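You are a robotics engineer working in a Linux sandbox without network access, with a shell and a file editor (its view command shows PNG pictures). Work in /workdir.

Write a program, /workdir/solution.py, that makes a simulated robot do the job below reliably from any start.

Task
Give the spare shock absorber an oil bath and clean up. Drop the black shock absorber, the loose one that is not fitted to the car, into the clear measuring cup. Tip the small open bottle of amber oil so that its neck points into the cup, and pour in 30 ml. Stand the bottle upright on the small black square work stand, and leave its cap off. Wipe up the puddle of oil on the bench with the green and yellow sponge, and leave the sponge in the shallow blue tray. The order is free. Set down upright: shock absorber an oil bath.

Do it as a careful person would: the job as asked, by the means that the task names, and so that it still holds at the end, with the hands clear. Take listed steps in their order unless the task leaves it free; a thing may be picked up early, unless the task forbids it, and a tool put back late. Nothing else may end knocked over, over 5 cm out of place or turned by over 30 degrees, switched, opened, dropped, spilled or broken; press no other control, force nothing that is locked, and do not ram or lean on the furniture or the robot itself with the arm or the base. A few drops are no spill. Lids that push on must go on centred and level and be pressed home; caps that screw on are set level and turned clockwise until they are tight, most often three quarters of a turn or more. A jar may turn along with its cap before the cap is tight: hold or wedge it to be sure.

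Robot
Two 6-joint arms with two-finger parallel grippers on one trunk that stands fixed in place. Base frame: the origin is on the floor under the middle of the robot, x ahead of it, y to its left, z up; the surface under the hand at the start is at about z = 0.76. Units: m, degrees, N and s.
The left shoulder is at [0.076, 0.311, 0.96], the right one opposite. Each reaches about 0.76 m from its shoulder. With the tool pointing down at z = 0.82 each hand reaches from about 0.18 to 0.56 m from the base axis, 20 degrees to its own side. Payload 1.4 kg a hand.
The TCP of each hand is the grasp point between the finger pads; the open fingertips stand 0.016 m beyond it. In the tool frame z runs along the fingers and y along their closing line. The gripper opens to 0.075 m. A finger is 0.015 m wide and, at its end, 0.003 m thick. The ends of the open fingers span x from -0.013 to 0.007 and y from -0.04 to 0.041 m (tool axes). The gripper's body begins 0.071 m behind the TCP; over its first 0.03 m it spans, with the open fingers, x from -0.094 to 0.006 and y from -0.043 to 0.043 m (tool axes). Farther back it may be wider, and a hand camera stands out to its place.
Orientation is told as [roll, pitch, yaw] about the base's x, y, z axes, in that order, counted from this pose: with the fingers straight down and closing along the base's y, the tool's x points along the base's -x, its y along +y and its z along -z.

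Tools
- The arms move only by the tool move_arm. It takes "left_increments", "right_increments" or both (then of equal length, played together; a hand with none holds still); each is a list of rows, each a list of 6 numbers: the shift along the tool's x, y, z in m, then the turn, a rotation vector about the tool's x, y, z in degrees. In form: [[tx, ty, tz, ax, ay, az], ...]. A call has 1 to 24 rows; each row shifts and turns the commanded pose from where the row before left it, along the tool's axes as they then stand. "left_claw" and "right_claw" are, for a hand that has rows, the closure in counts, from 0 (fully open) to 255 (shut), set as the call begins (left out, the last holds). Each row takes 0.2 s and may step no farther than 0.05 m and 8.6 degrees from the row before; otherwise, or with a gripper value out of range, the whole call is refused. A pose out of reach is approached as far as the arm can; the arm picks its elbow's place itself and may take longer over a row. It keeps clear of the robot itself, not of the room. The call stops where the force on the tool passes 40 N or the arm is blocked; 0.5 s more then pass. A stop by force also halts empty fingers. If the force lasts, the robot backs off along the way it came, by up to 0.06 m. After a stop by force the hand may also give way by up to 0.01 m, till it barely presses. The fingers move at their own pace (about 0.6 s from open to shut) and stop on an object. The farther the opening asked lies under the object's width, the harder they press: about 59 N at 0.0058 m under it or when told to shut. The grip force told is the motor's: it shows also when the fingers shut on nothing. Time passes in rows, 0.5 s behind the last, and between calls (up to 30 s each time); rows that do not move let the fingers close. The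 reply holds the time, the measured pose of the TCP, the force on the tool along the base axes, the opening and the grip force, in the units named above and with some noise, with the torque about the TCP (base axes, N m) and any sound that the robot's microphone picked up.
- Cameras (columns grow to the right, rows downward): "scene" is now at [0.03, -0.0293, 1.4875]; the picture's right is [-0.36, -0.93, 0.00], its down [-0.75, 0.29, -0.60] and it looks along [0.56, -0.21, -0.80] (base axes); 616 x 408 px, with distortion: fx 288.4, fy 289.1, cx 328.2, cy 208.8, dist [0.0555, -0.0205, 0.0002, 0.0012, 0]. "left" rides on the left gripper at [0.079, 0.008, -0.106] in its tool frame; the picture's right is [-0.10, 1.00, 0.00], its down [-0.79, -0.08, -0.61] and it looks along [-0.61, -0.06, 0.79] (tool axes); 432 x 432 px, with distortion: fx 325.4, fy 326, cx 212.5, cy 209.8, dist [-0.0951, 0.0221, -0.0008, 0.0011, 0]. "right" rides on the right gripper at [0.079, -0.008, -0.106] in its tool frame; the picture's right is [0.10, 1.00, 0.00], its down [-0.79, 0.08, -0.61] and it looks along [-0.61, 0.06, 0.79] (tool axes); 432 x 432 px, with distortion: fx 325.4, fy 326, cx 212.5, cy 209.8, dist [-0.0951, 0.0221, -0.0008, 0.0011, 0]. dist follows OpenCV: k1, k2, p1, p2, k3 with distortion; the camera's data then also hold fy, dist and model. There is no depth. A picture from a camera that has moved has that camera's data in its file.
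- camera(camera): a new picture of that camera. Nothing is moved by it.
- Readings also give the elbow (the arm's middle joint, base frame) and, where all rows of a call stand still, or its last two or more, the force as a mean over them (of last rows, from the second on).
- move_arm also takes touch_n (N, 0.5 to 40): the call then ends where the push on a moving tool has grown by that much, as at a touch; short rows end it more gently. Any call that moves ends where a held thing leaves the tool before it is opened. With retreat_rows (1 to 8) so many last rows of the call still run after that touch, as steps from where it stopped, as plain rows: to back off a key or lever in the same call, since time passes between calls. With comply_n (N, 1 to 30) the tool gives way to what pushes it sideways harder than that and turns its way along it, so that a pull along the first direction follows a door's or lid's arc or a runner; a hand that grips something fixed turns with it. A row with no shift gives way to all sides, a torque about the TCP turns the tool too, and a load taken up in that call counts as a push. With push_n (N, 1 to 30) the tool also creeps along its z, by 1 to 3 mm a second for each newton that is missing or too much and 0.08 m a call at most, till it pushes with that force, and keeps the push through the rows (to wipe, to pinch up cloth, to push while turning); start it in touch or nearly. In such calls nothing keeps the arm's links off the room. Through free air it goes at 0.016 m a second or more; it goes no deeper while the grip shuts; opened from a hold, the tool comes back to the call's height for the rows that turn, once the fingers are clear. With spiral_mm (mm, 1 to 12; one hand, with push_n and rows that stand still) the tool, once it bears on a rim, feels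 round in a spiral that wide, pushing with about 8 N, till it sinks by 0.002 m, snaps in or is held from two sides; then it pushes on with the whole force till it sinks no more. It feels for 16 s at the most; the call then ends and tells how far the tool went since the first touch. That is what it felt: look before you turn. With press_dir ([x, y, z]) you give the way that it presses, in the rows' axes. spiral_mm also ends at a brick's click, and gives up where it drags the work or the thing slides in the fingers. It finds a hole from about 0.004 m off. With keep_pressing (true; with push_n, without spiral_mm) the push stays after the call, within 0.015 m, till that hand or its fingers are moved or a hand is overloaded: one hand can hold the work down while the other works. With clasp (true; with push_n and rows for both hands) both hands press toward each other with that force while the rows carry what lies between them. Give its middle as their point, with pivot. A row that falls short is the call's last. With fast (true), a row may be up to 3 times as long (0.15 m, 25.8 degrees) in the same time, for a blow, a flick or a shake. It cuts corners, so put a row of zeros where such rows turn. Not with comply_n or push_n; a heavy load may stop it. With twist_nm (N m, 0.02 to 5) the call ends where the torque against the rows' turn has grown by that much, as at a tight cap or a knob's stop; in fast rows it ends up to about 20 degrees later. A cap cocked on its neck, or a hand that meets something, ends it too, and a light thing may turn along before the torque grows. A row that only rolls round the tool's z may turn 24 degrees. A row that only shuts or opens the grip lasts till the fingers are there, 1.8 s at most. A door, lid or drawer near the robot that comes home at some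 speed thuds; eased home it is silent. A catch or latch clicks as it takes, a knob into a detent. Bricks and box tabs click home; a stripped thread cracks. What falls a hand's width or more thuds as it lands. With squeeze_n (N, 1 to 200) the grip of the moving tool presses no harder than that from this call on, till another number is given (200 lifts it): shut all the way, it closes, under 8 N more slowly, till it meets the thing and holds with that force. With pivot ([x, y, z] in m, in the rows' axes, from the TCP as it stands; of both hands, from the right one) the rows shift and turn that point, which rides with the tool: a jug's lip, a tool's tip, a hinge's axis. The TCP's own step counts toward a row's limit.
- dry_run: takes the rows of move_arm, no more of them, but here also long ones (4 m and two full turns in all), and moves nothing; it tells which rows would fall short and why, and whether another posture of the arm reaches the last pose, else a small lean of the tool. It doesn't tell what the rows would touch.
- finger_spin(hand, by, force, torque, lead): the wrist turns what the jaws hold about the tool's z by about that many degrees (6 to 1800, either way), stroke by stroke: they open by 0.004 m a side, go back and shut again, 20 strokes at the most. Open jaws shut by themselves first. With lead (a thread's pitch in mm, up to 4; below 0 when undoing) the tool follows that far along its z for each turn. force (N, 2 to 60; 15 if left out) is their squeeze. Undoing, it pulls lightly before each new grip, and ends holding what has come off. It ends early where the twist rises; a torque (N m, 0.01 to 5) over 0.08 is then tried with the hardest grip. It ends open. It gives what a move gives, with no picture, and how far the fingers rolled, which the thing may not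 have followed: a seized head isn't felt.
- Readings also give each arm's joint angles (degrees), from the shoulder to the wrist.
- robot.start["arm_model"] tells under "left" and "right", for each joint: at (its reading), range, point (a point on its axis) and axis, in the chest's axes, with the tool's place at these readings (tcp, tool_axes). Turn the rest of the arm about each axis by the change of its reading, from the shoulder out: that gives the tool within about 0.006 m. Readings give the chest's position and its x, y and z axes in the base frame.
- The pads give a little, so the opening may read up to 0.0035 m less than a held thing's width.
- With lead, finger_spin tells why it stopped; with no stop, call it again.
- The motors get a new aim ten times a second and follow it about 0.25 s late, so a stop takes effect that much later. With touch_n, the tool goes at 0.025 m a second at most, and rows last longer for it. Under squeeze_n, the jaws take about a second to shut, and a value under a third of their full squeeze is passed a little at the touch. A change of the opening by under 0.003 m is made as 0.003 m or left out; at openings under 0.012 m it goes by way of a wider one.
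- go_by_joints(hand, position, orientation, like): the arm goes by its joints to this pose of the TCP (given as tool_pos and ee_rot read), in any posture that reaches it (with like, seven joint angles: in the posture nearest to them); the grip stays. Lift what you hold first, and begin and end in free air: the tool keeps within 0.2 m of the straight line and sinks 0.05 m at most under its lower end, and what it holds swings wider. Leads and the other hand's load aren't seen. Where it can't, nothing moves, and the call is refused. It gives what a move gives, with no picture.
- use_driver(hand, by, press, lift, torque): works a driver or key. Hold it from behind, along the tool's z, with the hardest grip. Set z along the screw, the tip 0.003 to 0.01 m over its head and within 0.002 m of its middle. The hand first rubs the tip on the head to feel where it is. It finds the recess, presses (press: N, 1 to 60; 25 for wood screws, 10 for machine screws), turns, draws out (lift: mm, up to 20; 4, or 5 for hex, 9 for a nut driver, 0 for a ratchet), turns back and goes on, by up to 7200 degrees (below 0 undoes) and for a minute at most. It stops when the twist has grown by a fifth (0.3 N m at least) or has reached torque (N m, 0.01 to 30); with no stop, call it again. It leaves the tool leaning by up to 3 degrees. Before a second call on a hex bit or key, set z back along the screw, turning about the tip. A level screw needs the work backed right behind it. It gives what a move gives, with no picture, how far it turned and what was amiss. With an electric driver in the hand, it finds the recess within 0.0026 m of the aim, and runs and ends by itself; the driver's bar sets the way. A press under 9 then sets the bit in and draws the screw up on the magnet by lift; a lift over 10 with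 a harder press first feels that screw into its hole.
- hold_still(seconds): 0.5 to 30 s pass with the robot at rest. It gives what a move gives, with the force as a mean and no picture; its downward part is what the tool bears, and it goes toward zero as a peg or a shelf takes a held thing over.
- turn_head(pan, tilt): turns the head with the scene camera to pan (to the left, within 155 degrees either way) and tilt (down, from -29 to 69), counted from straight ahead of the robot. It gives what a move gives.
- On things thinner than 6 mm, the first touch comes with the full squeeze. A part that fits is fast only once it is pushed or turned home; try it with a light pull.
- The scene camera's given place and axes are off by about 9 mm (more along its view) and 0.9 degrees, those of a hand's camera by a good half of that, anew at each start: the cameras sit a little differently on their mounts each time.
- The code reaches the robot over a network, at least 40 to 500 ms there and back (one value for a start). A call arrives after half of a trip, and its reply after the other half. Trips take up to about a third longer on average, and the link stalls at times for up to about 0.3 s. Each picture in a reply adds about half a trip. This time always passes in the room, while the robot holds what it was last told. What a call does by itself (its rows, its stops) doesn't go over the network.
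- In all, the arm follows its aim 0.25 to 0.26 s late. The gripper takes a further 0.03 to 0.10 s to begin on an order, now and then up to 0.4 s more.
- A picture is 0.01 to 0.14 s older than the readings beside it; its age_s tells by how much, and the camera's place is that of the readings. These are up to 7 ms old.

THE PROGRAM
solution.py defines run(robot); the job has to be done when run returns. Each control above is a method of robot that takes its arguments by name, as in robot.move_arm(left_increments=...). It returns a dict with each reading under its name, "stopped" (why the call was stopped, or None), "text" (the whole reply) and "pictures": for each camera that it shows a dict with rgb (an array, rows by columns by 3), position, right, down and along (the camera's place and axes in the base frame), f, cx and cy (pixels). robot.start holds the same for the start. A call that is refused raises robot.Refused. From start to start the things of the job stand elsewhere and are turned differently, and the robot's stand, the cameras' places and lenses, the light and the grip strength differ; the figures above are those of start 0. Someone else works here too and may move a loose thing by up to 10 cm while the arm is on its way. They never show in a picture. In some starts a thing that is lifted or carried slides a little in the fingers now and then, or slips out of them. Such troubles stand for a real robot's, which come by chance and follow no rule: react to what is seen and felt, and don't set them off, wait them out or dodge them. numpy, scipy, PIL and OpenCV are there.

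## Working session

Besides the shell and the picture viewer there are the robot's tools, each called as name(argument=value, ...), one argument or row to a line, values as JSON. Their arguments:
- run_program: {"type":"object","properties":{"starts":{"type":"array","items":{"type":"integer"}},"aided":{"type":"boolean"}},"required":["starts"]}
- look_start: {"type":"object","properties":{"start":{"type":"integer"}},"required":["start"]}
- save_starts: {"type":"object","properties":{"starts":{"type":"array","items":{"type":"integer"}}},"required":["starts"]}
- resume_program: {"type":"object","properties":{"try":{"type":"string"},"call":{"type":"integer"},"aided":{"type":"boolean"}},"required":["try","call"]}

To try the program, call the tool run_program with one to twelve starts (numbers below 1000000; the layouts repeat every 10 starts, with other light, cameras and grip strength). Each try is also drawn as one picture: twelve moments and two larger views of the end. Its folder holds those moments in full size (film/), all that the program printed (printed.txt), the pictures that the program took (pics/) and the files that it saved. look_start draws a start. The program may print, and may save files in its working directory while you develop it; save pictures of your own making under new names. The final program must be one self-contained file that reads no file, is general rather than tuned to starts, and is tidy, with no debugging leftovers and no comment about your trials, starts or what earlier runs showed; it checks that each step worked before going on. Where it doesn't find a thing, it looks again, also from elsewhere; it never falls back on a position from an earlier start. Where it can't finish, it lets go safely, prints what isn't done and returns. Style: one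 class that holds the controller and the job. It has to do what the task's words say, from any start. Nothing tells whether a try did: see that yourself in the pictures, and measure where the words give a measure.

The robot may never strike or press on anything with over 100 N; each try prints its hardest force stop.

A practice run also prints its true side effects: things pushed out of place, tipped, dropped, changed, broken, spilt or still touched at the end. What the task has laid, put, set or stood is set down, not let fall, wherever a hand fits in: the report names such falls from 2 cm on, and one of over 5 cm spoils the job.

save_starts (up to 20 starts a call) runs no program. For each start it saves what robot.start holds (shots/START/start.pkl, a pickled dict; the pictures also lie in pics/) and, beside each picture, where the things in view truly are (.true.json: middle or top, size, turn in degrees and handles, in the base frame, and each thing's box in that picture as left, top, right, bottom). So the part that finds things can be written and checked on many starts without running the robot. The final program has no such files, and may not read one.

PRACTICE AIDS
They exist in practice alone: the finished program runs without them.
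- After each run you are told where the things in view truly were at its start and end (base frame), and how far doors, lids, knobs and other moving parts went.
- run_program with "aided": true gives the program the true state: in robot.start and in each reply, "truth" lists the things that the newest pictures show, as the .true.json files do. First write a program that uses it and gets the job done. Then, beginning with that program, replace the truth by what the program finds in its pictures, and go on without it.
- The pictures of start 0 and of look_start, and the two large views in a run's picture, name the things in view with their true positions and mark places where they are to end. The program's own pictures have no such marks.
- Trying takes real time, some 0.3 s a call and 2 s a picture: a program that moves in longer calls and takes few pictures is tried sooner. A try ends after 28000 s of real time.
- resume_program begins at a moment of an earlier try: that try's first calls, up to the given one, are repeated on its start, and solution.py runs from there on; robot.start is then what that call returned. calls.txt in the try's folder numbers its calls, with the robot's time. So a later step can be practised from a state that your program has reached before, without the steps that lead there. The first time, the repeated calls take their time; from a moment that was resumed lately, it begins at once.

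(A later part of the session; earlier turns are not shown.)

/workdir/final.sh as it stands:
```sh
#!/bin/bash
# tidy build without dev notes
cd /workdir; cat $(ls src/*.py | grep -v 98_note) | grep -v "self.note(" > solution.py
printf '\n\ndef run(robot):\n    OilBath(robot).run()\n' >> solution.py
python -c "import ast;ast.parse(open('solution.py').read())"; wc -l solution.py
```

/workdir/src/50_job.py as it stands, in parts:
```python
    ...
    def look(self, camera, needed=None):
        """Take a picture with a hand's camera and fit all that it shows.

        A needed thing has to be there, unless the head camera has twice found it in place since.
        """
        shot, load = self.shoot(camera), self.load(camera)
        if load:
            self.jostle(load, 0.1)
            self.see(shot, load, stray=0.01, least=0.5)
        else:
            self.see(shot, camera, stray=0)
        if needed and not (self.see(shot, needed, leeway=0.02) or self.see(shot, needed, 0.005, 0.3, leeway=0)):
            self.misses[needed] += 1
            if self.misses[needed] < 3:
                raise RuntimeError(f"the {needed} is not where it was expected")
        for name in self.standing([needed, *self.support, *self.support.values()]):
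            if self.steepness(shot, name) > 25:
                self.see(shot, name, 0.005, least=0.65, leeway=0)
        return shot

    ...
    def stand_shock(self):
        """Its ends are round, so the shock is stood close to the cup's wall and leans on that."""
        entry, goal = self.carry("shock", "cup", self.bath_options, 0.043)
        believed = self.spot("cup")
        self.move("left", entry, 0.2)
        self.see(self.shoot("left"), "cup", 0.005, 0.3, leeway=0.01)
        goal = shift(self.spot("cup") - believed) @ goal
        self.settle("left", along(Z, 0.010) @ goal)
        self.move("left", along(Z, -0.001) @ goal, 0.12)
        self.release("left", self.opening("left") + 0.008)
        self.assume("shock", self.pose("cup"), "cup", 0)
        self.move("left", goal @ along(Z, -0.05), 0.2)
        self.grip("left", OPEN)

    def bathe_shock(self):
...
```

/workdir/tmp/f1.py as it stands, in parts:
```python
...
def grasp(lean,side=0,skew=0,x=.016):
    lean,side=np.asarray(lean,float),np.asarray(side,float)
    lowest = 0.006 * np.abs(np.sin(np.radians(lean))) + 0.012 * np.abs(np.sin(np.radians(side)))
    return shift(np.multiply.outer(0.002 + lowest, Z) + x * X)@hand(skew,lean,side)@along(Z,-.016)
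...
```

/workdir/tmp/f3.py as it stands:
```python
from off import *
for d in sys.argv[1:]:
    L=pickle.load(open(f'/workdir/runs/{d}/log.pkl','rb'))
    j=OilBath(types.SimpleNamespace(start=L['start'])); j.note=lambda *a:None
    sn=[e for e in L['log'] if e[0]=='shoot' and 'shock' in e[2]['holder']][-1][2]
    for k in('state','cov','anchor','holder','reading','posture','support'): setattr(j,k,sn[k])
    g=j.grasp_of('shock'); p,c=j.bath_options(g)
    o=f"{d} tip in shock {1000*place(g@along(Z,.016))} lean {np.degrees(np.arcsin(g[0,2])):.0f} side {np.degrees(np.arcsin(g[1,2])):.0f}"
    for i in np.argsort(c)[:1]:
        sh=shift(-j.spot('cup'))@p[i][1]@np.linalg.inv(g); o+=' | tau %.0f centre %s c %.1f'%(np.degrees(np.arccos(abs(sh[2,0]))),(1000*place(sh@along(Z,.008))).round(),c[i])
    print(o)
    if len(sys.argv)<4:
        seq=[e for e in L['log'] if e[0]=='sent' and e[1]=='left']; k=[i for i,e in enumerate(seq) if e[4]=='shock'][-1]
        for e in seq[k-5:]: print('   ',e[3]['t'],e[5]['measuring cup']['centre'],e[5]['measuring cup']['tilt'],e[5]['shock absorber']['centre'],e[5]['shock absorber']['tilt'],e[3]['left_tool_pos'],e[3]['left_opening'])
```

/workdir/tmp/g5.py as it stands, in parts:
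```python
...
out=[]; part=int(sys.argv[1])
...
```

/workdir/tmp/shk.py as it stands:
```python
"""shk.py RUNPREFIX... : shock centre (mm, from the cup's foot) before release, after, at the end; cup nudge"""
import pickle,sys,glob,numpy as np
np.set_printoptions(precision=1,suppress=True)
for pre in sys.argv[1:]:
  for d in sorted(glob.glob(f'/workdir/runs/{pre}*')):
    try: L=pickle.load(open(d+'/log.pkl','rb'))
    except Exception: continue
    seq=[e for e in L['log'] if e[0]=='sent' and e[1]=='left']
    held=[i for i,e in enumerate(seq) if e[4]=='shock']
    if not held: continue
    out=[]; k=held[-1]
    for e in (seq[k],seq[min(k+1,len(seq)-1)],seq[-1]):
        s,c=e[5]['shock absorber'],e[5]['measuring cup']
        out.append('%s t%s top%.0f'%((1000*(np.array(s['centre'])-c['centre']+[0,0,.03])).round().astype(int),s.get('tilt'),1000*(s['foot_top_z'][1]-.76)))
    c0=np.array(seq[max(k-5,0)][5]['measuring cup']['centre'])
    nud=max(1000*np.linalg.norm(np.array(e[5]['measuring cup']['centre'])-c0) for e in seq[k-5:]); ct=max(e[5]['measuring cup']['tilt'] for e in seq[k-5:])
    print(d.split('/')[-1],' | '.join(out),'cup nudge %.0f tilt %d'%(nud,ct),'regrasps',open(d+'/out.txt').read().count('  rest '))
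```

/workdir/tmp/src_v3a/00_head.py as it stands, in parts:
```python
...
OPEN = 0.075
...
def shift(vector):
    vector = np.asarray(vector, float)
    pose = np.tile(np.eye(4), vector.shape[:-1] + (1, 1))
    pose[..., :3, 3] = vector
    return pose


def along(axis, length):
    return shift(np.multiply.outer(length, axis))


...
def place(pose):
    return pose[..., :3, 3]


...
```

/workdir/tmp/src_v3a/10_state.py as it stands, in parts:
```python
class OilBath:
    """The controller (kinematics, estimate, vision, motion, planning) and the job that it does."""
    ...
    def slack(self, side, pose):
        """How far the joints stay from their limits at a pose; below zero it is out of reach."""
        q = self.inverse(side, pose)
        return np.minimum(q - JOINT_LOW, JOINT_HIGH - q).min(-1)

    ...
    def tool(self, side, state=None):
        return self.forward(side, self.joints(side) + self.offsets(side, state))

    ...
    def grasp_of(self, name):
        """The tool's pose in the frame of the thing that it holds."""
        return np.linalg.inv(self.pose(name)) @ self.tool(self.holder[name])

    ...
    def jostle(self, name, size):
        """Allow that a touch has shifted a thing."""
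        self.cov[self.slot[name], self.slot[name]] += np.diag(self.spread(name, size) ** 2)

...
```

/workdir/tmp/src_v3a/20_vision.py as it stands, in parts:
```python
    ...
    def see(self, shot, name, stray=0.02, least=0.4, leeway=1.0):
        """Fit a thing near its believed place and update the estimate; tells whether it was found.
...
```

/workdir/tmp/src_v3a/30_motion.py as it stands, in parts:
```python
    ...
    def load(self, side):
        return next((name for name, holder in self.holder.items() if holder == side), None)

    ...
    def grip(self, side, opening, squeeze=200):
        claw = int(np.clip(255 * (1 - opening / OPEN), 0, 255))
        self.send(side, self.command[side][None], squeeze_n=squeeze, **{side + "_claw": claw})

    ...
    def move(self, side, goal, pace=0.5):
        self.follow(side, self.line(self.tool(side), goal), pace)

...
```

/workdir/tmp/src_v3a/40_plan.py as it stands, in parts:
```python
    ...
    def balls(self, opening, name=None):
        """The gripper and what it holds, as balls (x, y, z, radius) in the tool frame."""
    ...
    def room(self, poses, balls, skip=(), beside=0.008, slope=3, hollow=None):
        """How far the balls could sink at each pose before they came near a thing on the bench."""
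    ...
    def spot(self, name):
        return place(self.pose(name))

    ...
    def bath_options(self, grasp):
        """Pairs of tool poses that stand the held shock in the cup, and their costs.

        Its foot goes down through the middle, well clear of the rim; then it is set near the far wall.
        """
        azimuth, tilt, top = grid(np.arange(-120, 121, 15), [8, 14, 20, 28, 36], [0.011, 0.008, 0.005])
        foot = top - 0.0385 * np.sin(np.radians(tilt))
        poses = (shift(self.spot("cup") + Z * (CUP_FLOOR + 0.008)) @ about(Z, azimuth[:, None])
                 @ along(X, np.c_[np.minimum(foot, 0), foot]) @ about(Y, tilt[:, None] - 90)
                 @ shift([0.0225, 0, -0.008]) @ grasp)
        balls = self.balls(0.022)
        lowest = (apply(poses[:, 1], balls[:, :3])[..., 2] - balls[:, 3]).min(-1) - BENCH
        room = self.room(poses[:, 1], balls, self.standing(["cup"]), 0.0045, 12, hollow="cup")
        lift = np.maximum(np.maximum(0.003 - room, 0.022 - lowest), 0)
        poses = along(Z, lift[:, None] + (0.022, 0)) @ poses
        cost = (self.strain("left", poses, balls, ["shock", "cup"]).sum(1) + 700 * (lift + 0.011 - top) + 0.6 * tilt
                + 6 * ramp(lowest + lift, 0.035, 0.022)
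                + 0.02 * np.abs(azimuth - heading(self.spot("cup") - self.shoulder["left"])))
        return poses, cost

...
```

```bash
cd /workdir; python3 tmp/shk.py 029 032; cd tmp; python3 f3.py 032_start183 032_start186; python3 f4.py 029 030 032; cat f5.py | head -40; for s in 183 186; do sed -n '/== bathe_shock/,$p' ../runs/032_start$s/out.txt | grep -v "^==" | tail -16| cut -c1-150; done
```

```text
029_start160 [ 3 -1 34] t79 top67 | [ 8 -4 32] t70 top65 | [ 7 -4 33] t69 top64 cup nudge 1 tilt 1 regrasps 0
029_start162 [ 9  1 45] t74 top78 | [11  0 34] t71 top66 | [11  0 34] t71 top66 cup nudge 1 tilt 0 regrasps 1
029_start163 [ 9 -2 47] t75 top79 | [12 -3 34] t75 top67 | [12 -3 34] t75 top67 cup nudge 1 tilt 0 regrasps 0
029_start166 [10 -2 35] t84 top67 | [12 -4 34] t80 top66 | [  2 -10  33] t96 top65 cup nudge 3 tilt 0 regrasps 1
032_start183 [ 9  0 33] t69 top65 | [10 -1 33] t65 top64 | [ 4  1 28] t48 top57 cup nudge 3 tilt 0 regrasps 0
032_start186 [10 -3 35] t83 top67 | [13 -4 34] t78 top67 | [12 -4 34] t78 top67 cup nudge 1 tilt 0 regrasps 1
032_start183 tip in shock [14.652 -0.176  1.121] lean -39 side 0 | tau 8 centre [ 6. -1. 33.] c 7.0
    267.1 [0.497, 0.216, 0.79] 0 [0.505, 0.217, 0.864] 78 [0.5006, 0.2153, 0.8904] 0.0152
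    270.3 [0.497, 0.216, 0.79] 0 [0.496, 0.22, 0.807] 75 [0.4933, 0.2173, 0.8323] 0.0152
    272.1 [0.497, 0.216, 0.79] 0 [0.503, 0.217, 0.797] 75 [0.4999, 0.2144, 0.8228] 0.0152
    273.3 [0.497, 0.216, 0.79] 0 [0.504, 0.217, 0.798] 75 [0.5008, 0.2137, 0.8241] 0.0152
    274.6 [0.497, 0.216, 0.79] 0 [0.505, 0.216, 0.803] 76 [0.5013, 0.2141, 0.8291] 0.0152
    276.4 [0.497, 0.216, 0.79] 0 [0.506, 0.216, 0.793] 69 [0.503, 0.2131, 0.8177] 0.015
    277.7 [0.5, 0.216, 0.79] 0 [0.51, 0.215, 0.793] 65 [0.5009, 0.2135, 0.8145] 0.0232
    280.6 [0.495, 0.217, 0.79] 0 [0.499, 0.218, 0.788] 48 [0.4672, 0.2254, 0.8501] 0.0232
    282.1 [0.495, 0.217, 0.79] 0 [0.499, 0.218, 0.788] 48 [0.4641, 0.2259, 0.8487] 0.0749
    285.1 [0.495, 0.217, 0.79] 0 [0.499, 0.218, 0.788] 48 [0.4874, 0.2203, 0.9152] 0.0749
    287.8 [0.495, 0.217, 0.79] 0 [0.499, 0.218, 0.788] 48 [0.4881, 0.22, 0.9709] 0.0749
    291.4 [0.495, 0.217, 0.79] 0 [0.499, 0.218, 0.788] 48 [0.2506, 0.5055, 1.0335] 0.0749
032_start186 tip in shock [15.966  0.079  4.454] lean -29 side -0 | tau 8 centre [ 8. -2. 33.] c 4.8
    293.6 [0.569, 0.163, 0.79] 0 [0.492, 0.241, 0.868] 83 [0.4882, 0.2446, 0.8956] 0.0151
    296.2 [0.569, 0.163, 0.79] 0 [0.571, 0.164, 0.858] 83 [0.566, 0.1644, 0.885] 0.0151
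    299.2 [0.569, 0.163, 0.79] 0 [0.573, 0.164, 0.816] 83 [0.5678, 0.1643, 0.843] 0.0151
    300.9 [0.569, 0.163, 0.79] 0 [0.575, 0.161, 0.798] 82 [0.5702, 0.1603, 0.8257] 0.0151
    302.2 [0.569, 0.163, 0.79] 0 [0.577, 0.159, 0.8] 83 [0.5724, 0.161, 0.8281] 0.0151
    304.1 [0.569, 0.163, 0.79] 0 [0.579, 0.16, 0.795] 83 [0.5734, 0.1595, 0.8217] 0.0151
    305.4 [0.569, 0.163, 0.79] 0 [0.582, 0.159, 0.794] 78 [0.5734, 0.1595, 0.8215] 0.0232
    308.0 [0.568, 0.163, 0.79] 0 [0.58, 0.159, 0.794] 78 [0.532, 0.1728, 0.8474] 0.0232
    310.3 [0.568, 0.163, 0.79] 0 [0.58, 0.159, 0.794] 78 [0.5318, 0.1721, 0.8471] 0.0751
    313.8 [0.568, 0.163, 0.79] 0 [0.58, 0.159, 0.794] 78 [0.538, 0.1695, 0.9149] 0.0751
    316.4 [0.568, 0.163, 0.79] 0 [0.58, 0.159, 0.794] 78 [0.5383, 0.1698, 0.9763] 0.0751
    320.5 [0.568, 0.163, 0.79] 0 [0.58, 0.159, 0.794] 78 [0.2556, 0.4985, 1.0333] 0.0751
029_start160 rigid dtilt   1 e [ -1  -2  -2] | fitted dtilt  -3 e [  4  -1  -2]
029_start162 rigid dtilt  -1 e [  0  -1  -2] | fitted dtilt   8 e [ -1  -1  -1]
029_start163 rigid dtilt  -1 e [  0   0  -3] | fitted dtilt   6 e [ -2   1  -2]
029_start166 rigid dtilt  -0 e [  2  -1  -1] | fitted dtilt  -2 e [  2  -1  -2]
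030_start137 rigid dtilt  -0 e [  3   2   1] | fitted dtilt  -2 e [  3   2  -2]
030_start171 rigid dtilt   1 e [ -2   2   1] | fitted dtilt   1 e [  0   4  -1]
030_start174 rigid dtilt   1 e [  0  -2  -2] | fitted dtilt  -2 e [ -3  -1  -4]
030_start175 rigid dtilt  -1 e [ -2  -1  -2] | fitted dtilt  11 e [ -5  -1  -1]
030_start177 rigid dtilt  -1 e [  7   0   1] | fitted dtilt  -3 e [ -6   2  -2]
030_start178 rigid dtilt  -1 e [  0  -1  -3] | fitted dtilt   9 e [ -4  -1  -1]
030_start179 rigid dtilt   0 e [  1  -1  -1] | fitted dtilt  -2 e [  1  -1  -1]
030_start75 rigid dtilt  -0 e [  0   2  -2] | fitted dtilt   8 e [ -3   3  -1]
032_start183 rigid dtilt   4 e [  0  -3  -3] | fitted dtilt  14 e [ -1  -3  -3]
032_start186 rigid dtilt   0 e [  1  -2  -1] | fitted dtilt  -1 e [  0  -2  -2]
from off import *
import off, cv2
from concurrent.futures import ProcessPoolExecutor
def R(profile,sign=1,n=16): return ("deep",apply(SHOCK_AXIS,rings([(sign*x,r) for x,r in profile],n)),(-1,1))
def model(sign,body):
    return [R([(.0135,.008),(.0230,.008)],sign), R([(.0235,.002),(.025,.0034),(.0267,.0038),(.029,.003),(.0305,.001)],sign,12),
            R([(-.016,body),(.0135,body)],sign), R([(-.0205,.003),(-.018,.0078),(-.0155,.0078)],sign),
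            R([(-.0305,.001),(-.0295,.0025),(-.0275,.0032),(-.020,.003)],sign,12)]
def one(d):
    L=pickle.load(open(d+'/log.pkl','rb')); log=L['log']
    ia=[i for i,e in enumerate(log) if e[0]=='assume' and e[1]=='shock' and e[3]=='left']
    if not ia: return None
    shots=[e for e in log[ia[-1]:] if e[0]=='shoot' and 'shock' in e[2]['holder']][:3]
    last=[e for e in log[ia[-1]:] if e[0]=='sent' and e[4]=='shock'][-1]; t=last[5]['shock absorber']
    out=[]; vis=[]
    for mode in ('rigid','old',.0052,.007,.0078):
        j=OilBath(types.SimpleNamespace(start=L['start'])); q=[]; j.note=lambda k,*a:q.append(a[4]) if k=='see' and a[1 if isinstance(a[0],dict) else 0]=='shock' else None
        sn=pickle.loads(pickle.dumps(shots[0][2]))
        for k in('state','cov','anchor','holder','reading','posture','support','white','misses'): setattr(j,k,sn[k])
        parts=j.parts
        for n,e in enumerate(shots):
            j.reading=e[2]['reading']; j.robot=types.SimpleNamespace(camera=lambda camera,e=e:{'pictures':{camera:{k:v for k,v in L['pics'][e[1]].items() if k!='camera'}}})
            sh=j.shoot('left')
            if n==0 and isinstance(mode,float):
                j.hide(sh,'shock',[]); sc=[j.slide(sh,j.outline(sh,'shock',parts=model(g,.007))[0],20)[1] for g in (-1,1)]; dark=sc[0]-sc[1]
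                P=model(-1 if dark>0 else 1,mode); j.parts=lambda s,nm,P=P:P if nm=='shock' else parts(s,nm)
            if mode!='rigid': j.jostle('shock',.1); j.see(sh,'shock',stray=.01)
            if mode==.0052:
                im=np.clip(sh['colour']*200,0,255).astype(np.uint8)[...,::-1]; im=cv2.resize(im,None,fx=2,fy=2,interpolation=cv2.INTER_CUBIC)
                j.hide(sh,'shock',[])
                for part in j.outline(sh,'shock')[0]:
                    for p in part[2]: cv2.circle(im,tuple((2*p+.5).round().astype(int)),1,(0,255,0),-1)
                vis.append(im[110:450,340:520])
        j.reading=last[3]; T=j.pose('shock')
        out.append('%4.0f'%(np.degrees(np.arccos(T[2,2]))-t['tilt'])+' q'+''.join('%d'%min(9,10*x) for x in q).ljust(3))
    return d.split('/')[-1]+' '+' | '.join(out)+' dark %.2f'%dark,np.vstack(vis[:1]+vis[-1:])
if __name__=='__main__':
    ds=[d for pre in sys.argv[1:] for d in sorted(glob.glob(f'/workdir/runs/{pre}*')) if glob.glob(d+'/log.pkl')]
    res=[r for r in ProcessPoolExecutor(4).map(one,ds) if r]
    for r in res: print(r[0])
     shock ok q0.58 s0.48 u5.40 e(-6 -8 5)
     cup ok q0.97 s1.28 u5.00 e(-5 -6 0)
#47 left t=262.0
     shock ok q0.75 s1.06 u9.03 e(-7 -3 -3)
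     cup ok q0.79 s0.99 u2.01 e(-5 -6 0)
#48 left t=267.1
     shock ok q0.68 s0.12 u1.15 e(-7 -7 -1)
     cup NO q0.60 s0.45 e(-5 -6 0)
#49 left t=270.3
     cup ok q0.51 s1.87 u1.73 e(-5 -6 0)
  releasing shock e(-5 -7 -1) [0.506, 0.216, 0.793] 69 tool [0.4984 0.2091 0.8176] open 0.015 [-0.1, -0.1, 4.5]
#50 left t=285.1
     left ok q0.66 s0.06 u0.06 
  bathed 0.205
#51 scene t=292.7
end 292.7 [-0.8753 -0.3444  0.6508  0.2827 -0.7889  5.3059] [ 1.1049  0.2783  0.0733  1.7035 -4.2962 -2.221 ]
#49 left t=287.4
     shock ok q0.59 s0.06 u0.41 e(3 4 3)
#50 left t=293.6
     shock ok q0.60 s0.04 u0.12 e(3 10 -0)
     cup ok q0.72 s0.15 u2.84 e(2 8 0)
#51 left t=296.2
     shock NO q0.49 s0.00 e(2 7 -1)
     cup NO q0.55 s0.78 e(2 8 0)
#52 left t=299.2
     cup ok q0.61 s5.28 u3.91 e(2 8 0)
  releasing shock e(3 7 2) [0.579, 0.16, 0.795] 83 tool [0.5752 0.1693 0.8215] open 0.0151 [-0.6, 0.5, 2.1]
#53 left t=313.8
     left ok q0.78 s0.06 u0.06 
  bathed 0.1505
#54 scene t=321.8
end 321.8 [ 1.0757  0.1673 -0.0256  0.4802  0.4559 -1.9084] [ 1.0966 -0.3344  0.6625 -3.4388 -0.1124 -1.1363]
```

```bash
cd /workdir/tmp; python3 f4.py 021 024 025 026 2>&1 | cut -c1-100; cd ..; python3 - <<'E'
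import pickle,glob,numpy as np
for d in sorted(glob.glob('runs/029*')+glob.glob('runs/03[02]*')):
    L=pickle.load(open(d+'/log.pkl','rb'))
    seq=[e for e in L['log'] if e[0]=='sent' and e[1]=='left']
    k=[i for i,e in enumerate(seq) if e[4]=='shock'][-1]
    print(d[5:],' '.join('%d/%d/%d'%(1000*(e[5]['shock absorber']['foot_top_z'][0]-.76),e[5]['shock absorber']['tilt'],1000*(e[3]['left_tool_pos'][2]-.76)) for e in seq[k-4:k+3]))
E
```

```text
021_start73 rigid dtilt   0 e [  4   2   2] | fitted dtilt  13 e [  4   2   0]
021_start80 rigid dtilt   1 e [  8  -4   0] | fitted dtilt   2 e [  5  -4  -1]
021_start81 rigid dtilt  -0 e [  3   1  -1] | fitted dtilt   3 e [  2   1  -1]
021_start82 rigid dtilt  -0 e [  3   1   1] | fitted dtilt   2 e [  6   1   1]
021_start83 rigid dtilt  -9 e [  2  -2  -1] | fitted dtilt -10 e [ -2  -2  -2]
021_start86 rigid dtilt -83 e [  1   0  -7] | fitted dtilt -77 e [ -2   1  -5]
021_start87 rigid dtilt   1 e [ -1   1   3] | fitted dtilt  -0 e [ -2   2   1]
021_start88 rigid dtilt   2 e [  5  -4  -2] | fitted dtilt   2 e [  3  -4  -2]
021_start89 rigid dtilt   0 e [  5   0  -4] | fitted dtilt   0 e [ 10   0  -4]
021_start93 rigid dtilt  -5 e [ -1  -1   0] | fitted dtilt  -1 e [  0  -1   0]
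021_start94 rigid dtilt  -2 e [  1  -2   3] | fitted dtilt   1 e [  0  -2   3]
024_start102 rigid dtilt  -3 e [ -3   1   0] | fitted dtilt   2 e [ -4   2  -2]
024_start111 rigid dtilt  -1 e [ -2   1  -2] | fitted dtilt   3 e [ -2   1  -2]
024_start112 rigid dtilt   0 e [  1  -1  -3] | fitted dtilt   5 e [  1  -1  -2]
024_start113 rigid dtilt  -0 e [  2  -2  -1] | fitted dtilt  -0 e [  2  -2  -1]
024_start114 rigid dtilt  -9 e [ -2   1  -2] | fitted dtilt  -3 e [ -3   1  -4]
024_start122 rigid dtilt   1 e [ -1  -1  -1] | fitted dtilt   5 e [ -3   0  -3]
025_start130 rigid dtilt   1 e [ -1   1  -1] | fitted dtilt   1 e [ -1   1  -1]
025_start131 rigid dtilt  -0 e [  1   1   1] | fitted dtilt   3 e [  1   2  -2]
025_start132 rigid dtilt   0 e [  2  -1  -4] | fitted dtilt   5 e [  0  -1  -3]
025_start133 rigid dtilt  -1 e [  2  -3  -2] | fitted dtilt   0 e [  2  -3  -1]
025_start134 rigid dtilt  -2 e [  0   2  -2] | fitted dtilt  -0 e [  2   2  -2]
025_start135 rigid dtilt  -0 e [ -3   0  -3] | fitted dtilt   2 e [ -3   0  -1]
025_start136 rigid dtilt  -0 e [  0   1  -3] | fitted dtilt  -2 e [ -1   1  -3]
025_start137 rigid dtilt -35 e [-10  -1   5] | fitted dtilt -20 e [ -9   1  12]
025_start138 rigid dtilt  -3 e [  1  -3  -2] | fitted dtilt   5 e [ -1  -3  -2]
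025_start139 rigid dtilt  -0 e [  1  -2  -5] | fitted dtilt   4 e [  5  -2  -2]
026_start135 rigid dtilt -12 e [  3  -3  -3] | fitted dtilt -10 e [  5  -3  -3]
026_start141 rigid dtilt   1 e [  1  -3   0] | fitted dtilt   5 e [  0  -3  -1]
026_start143 rigid dtilt  -0 e [  4   1   1] | fitted dtilt   2 e [  1   1   0]
026_start144 rigid dtilt  -0 e [ -3   0   0] | fitted dtilt   0 e [ -1   0  -1]
026_start145 rigid dtilt  -2 e [  2   2   0] | fitted dtilt  -2 e [  1   2   1]
026_start146 rigid dtilt   0 e [  1   0  -3] | fitted dtilt   5 e [ -2   0  -2]
026_start75 rigid dtilt -11 e [  0  -2  -1] | fitted dtilt  -6 e [  0  -1  -2]
029_start160 65/79/118 26/79/78 10/79/61 12/79/64 2/79/53 2/70/53 1/69/84
029_start162 40/74/100 25/74/85 25/74/85 24/74/85 13/74/72 1/71/72 1/71/110
029_start163 40/75/97 24/76/81 24/76/81 27/76/84 14/75/71 2/75/71 2/75/112
029_start166 25/83/84 7/83/67 7/84/68 10/84/71 2/84/62 3/80/62 0/96/89
030_start137 20/83/83 5/82/68 8/83/72 11/83/75 2/84/65 1/73/65 1/73/91
030_start171 67/85/142 17/81/90 7/81/80 9/81/83 2/81/74 1/74/70 0/73/103
030_start174 63/85/126 29/85/90 11/84/73 14/84/76 3/84/64 2/79/64 2/79/94
030_start175 74/81/139 68/73/131 34/71/95 21/71/83 9/71/70 1/66/70 1/66/110
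030_start177 37/85/101 22/84/86 24/85/88 32/85/96 11/84/75 2/84/75 2/84/109
030_start178 72/67/127 68/79/121 39/73/91 28/73/81 17/73/70 1/75/69 1/75/110
030_start179 23/84/81 10/84/68 5/83/64 6/83/64 3/84/60 2/78/61 2/78/88
030_start75 67/79/129 26/74/87 16/74/77 16/74/77 7/74/68 1/72/68 1/72/102
032_start183 14/75/72 5/75/62 5/75/64 10/76/69 1/69/57 1/65/54 -1/48/90
032_start186 64/83/125 24/83/82 6/82/65 8/83/68 2/83/61 2/78/61 2/78/87
```

```bash
cd /workdir; python3 - <<'E'
import pickle,glob,numpy as np
for d in ['021_start86','025_start137','026_start135','026_start75','024_start114','021_start83']:
    L=pickle.load(open('runs/'+d+'/log.pkl','rb'))
    seq=[e for e in L['log'] if e[0]=='sent' and e[1]=='left']
    h=[i for i,e in enumerate(seq) if e[4]=='shock']
    print(d,' '.join('%d/t%d/p%d'%(1000*(e[5]['shock absorber']['foot_top_z'][0]-.76),e[5]['shock absorber']['tilt'],e[3]['left_ee_rot'][1]) for e in seq[h[0]:h[-1]+2]))
    print('   ',[l.strip()[:50] for l in open('runs/'+d+'/out.txt') if l.startswith('     shock')][-3:])
E
```

```text
021_start86 31/t178/p-13 105/t170/p-20 84/t131/p-59 86/t131/p-59 86/t131/p-59 86/t131/p-59 29/t131/p-59 -3/t88/p-59
    ['shock ok q0.76 s0.17 u3.68 e(3 9 0)', 'shock ok q0.79 s0.03 u0.85 e(1 14 -2)', 'shock ok q0.62 s0.06 u0.09 e(3 11 -4)']
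025_start137 40/t0/p23 40/t102/p-38 59/t115/p-52 55/t104/p-44 54/t104/p-44 55/t105/p-45 58/t105/p-45 7/t94/p-34 -2/t122/p-34
    ['shock ok q0.55 s0.14 u0.51 e(-5 -2 1)', 'shock ok q0.57 s1.73 u23.55 e(-18 -8 7)', 'shock ok q0.58 s0.56 u3.65 e(-7 11 7)']
026_start135 -9/t72/p26 -9/t72/p26 -9/t72/p26 -9/t72/p-10 -9/t72/p27 -9/t72/p27 -9/t72/p27 -9/t72/p26 -9/t72/p27 -9/t72/p27 30/t71/p27 48/t103/p-42 65/t86/p-53 64/t86/p-49 6/t86/p-48 -1/t89/p-48
    ['shock ok q0.57 s1.81 u1.72 e(-6 -0 1)', 'shock ok q0.60 s0.16 u2.64 e(-6 2 -2)', 'shock ok q0.49 s0.47 u3.83 e(-9 1 -3)']
026_start75 -9/t73/p27 -9/t72/p27 -9/t72/p27 -9/t72/p-10 -9/t72/p27 -9/t72/p27 -9/t72/p27 -9/t72/p27 -9/t68/p27 28/t66/p27 62/t85/p-49 55/t83/p-47 60/t83/p-47 18/t84/p-47 0/t99/p-47
    ['shock ok q0.68 s1.06 u7.16 e(-8 3 1)', 'shock ok q0.78 s0.26 u0.88 e(-11 4 -2)', 'shock ok q0.48 s2.58 u4.99 e(-11 7 -3)']
024_start114 31/t37/p-8 97/t45/p-21 75/t64/p-65 82/t64/p-65 77/t65/p-66 78/t64/p-65 27/t66/p-66 -2/t52/p-66
    ['shock ok q0.75 s0.42 u3.43 e(-4 7 2)', 'shock ok q0.76 s0.12 u2.01 e(-4 11 1)', 'shock ok q0.74 s0.04 u0.38 e(-3 7 -3)']
021_start83 32/t73/p25 57/t71/p-44 57/t86/p-52 58/t86/p-52 54/t86/p-52 62/t86/p-52 7/t86/p-51 2/t83/p-51
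    ['shock ok q0.53 s1.28 u6.42 e(-3 -3 4)', 'shock NO q0.37 s2.73 e(-5 3 -2)', 'shock ok q0.46 s0.59 u1.42 e(-7 3 -1)']
```

```bash
cd /workdir; cp -r src tmp/src_v3; python3 - <<'E'
def sub(f,a,b):
    s=open(f).read(); assert s.count(a)==1,(f,a,s.count(a)); open(f,'w').write(s.replace(a,b))
sub('src/50_job.py','''        if load:
            self.jostle(load, 0.1)
            self.see(shot, load, stray=0.01, least=0.5)
        else:
            self.see(shot, camera, stray=0)
''','''        if not load:
            self.see(shot, camera, stray=0)
        elif load != "shock":
            self.jostle(load, 0.1)
            self.see(shot, load, stray=0.01)
''')
sub('src/50_job.py','''        A needed thing has to be there, unless the head camera has twice found it in place since.
''','''        A needed thing has to be there, unless the head camera has twice found it in place since.
        The held shock is left out: its tilt hardly shows in that view and is better known from the grasp.
''')
sub('src/50_job.py','''        self.move("left", goal @ along(Z, -0.05), 0.2)
        self.grip("left", OPEN)
''','''        self.move("left", along(Z, 0.035) @ goal, 0.2)
        self.move("left", self.tool("left") @ along(Z, -0.03), 0.4)
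        self.grip("left", OPEN)
''')
sub('src/40_plan.py','[8, 14, 20, 28, 36]','[12, 16, 22, 28, 36]')
E
cd tmp; python3 - <<'E'
from off import *
for d in sorted(glob.glob('/workdir/runs/029*')+glob.glob('/workdir/runs/03[02]*')):
    L=pickle.load(open(d+'/log.pkl','rb')); log=L['log']
    j=OilBath(types.SimpleNamespace(start=L['start'])); j.note=lambda *a:None
    ia=[i for i,e in enumerate(log) if e[0]=='assume' and e[1]=='shock' and e[3]=='left'][-1]
    sn=[e for e in log[ia:] if e[0]=='shoot'][0][2]
    for k in('state','cov','anchor','holder','reading','posture','support'): setattr(j,k,sn[k])
    g=j.grasp_of('shock'); p,c=j.bath_options(g); i=c.argmin()
    sh=shift(-j.spot('cup'))@p[i][1]@np.linalg.inv(g); goal=p[i][1]; up=along(Z,.035)@goal
    print(d[14:],'lean %.0f tau %.0f centre %s c %.1f'%(np.degrees(np.arcsin(g[0,2])),np.degrees(np.arccos(abs(sh[2,0]))),(1000*place(sh@along(Z,.008))).round(),c[i]),'slack',j.slack('left',np.array([goal,up,up@along(Z,-.03)])).round(),'room',(1000*j.room(np.array([up,up@along(Z,-.03)]),j.balls(OPEN),['shock'])).round())
E
```

```text
029_start160 lean -25 tau 12 centre [ 7. -2. 33.] c 7.3 slack [51. 52. 48.] room [21. 42.]
029_start162 lean -25 tau 12 centre [ 8. -0. 33.] c 7.3 slack [55. 56. 51.] room [23. 44.]
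029_start163 lean -30 tau 12 centre [ 7. -2. 33.] c 7.3 slack [46. 48. 44.] room [24. 47.]
029_start166 lean -30 tau 12 centre [ 7. -2. 33.] c 7.2 slack [71. 71. 68.] room [24. 46.]
030_start137 lean -30 tau 12 centre [ 7. -2. 33.] c 7.3 slack [49. 51. 47.] room [24. 44.]
030_start171 lean -30 tau 12 centre [ 5. -1. 33.] c 9.3 slack [33. 35. 33.] room [23. 46.]
030_start174 lean -30 tau 12 centre [ 7. -2. 33.] c 7.2 slack [68. 65. 71.] room [26. 48.]
030_start175 lean -30 tau 12 centre [ 8.  0. 33.] c 7.2 slack [67. 65. 70.] room [24. 45.]
030_start177 lean -30 tau 12 centre [ 7. -2. 33.] c 7.3 slack [48. 50. 46.] room [23. 47.]
030_start178 lean -30 tau 12 centre [ 8. -0. 33.] c 7.3 slack [45. 48. 44.] room [24. 46.]
030_start179 lean -30 tau 12 centre [ 7. -2. 33.] c 7.2 slack [61. 63. 59.] room [27. 47.]
030_start75 lean -30 tau 12 centre [ 8.  0. 33.] c 7.2 slack [67. 65. 71.] room [22. 45.]
032_start183 lean -30 tau 12 centre [ 7. -2. 33.] c 7.3 slack [46. 49. 45.] room [25. 46.]
032_start186 lean -30 tau 12 centre [ 7. -2. 33.] c 7.2 slack [71. 71. 68.] room [24. 46.]
```

```bash
cd /workdir; python3 - <<'E'
def sub(f,a,b):
    s=open(f).read(); assert s.count(a)==1,(f,a,s.count(a)); open(f,'w').write(s.replace(a,b))
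sub('src/50_job.py','''        self.move("left", along(Z, 0.035) @ goal, 0.2)
        self.move("left", self.tool("left") @ along(Z, -0.03), 0.4)
''','''        self.move("left", along(Z, 0.043) @ goal, 0.2)
''')
E
./final.sh; awk 'length>120{print FILENAME": "FNR}' solution.py; cp solution.py tmp/final_v4.py; md5sum solution.py
```

```text
1453 solution.py
e7a8118cf5f531586f83bafa11e96115  solution.py
```

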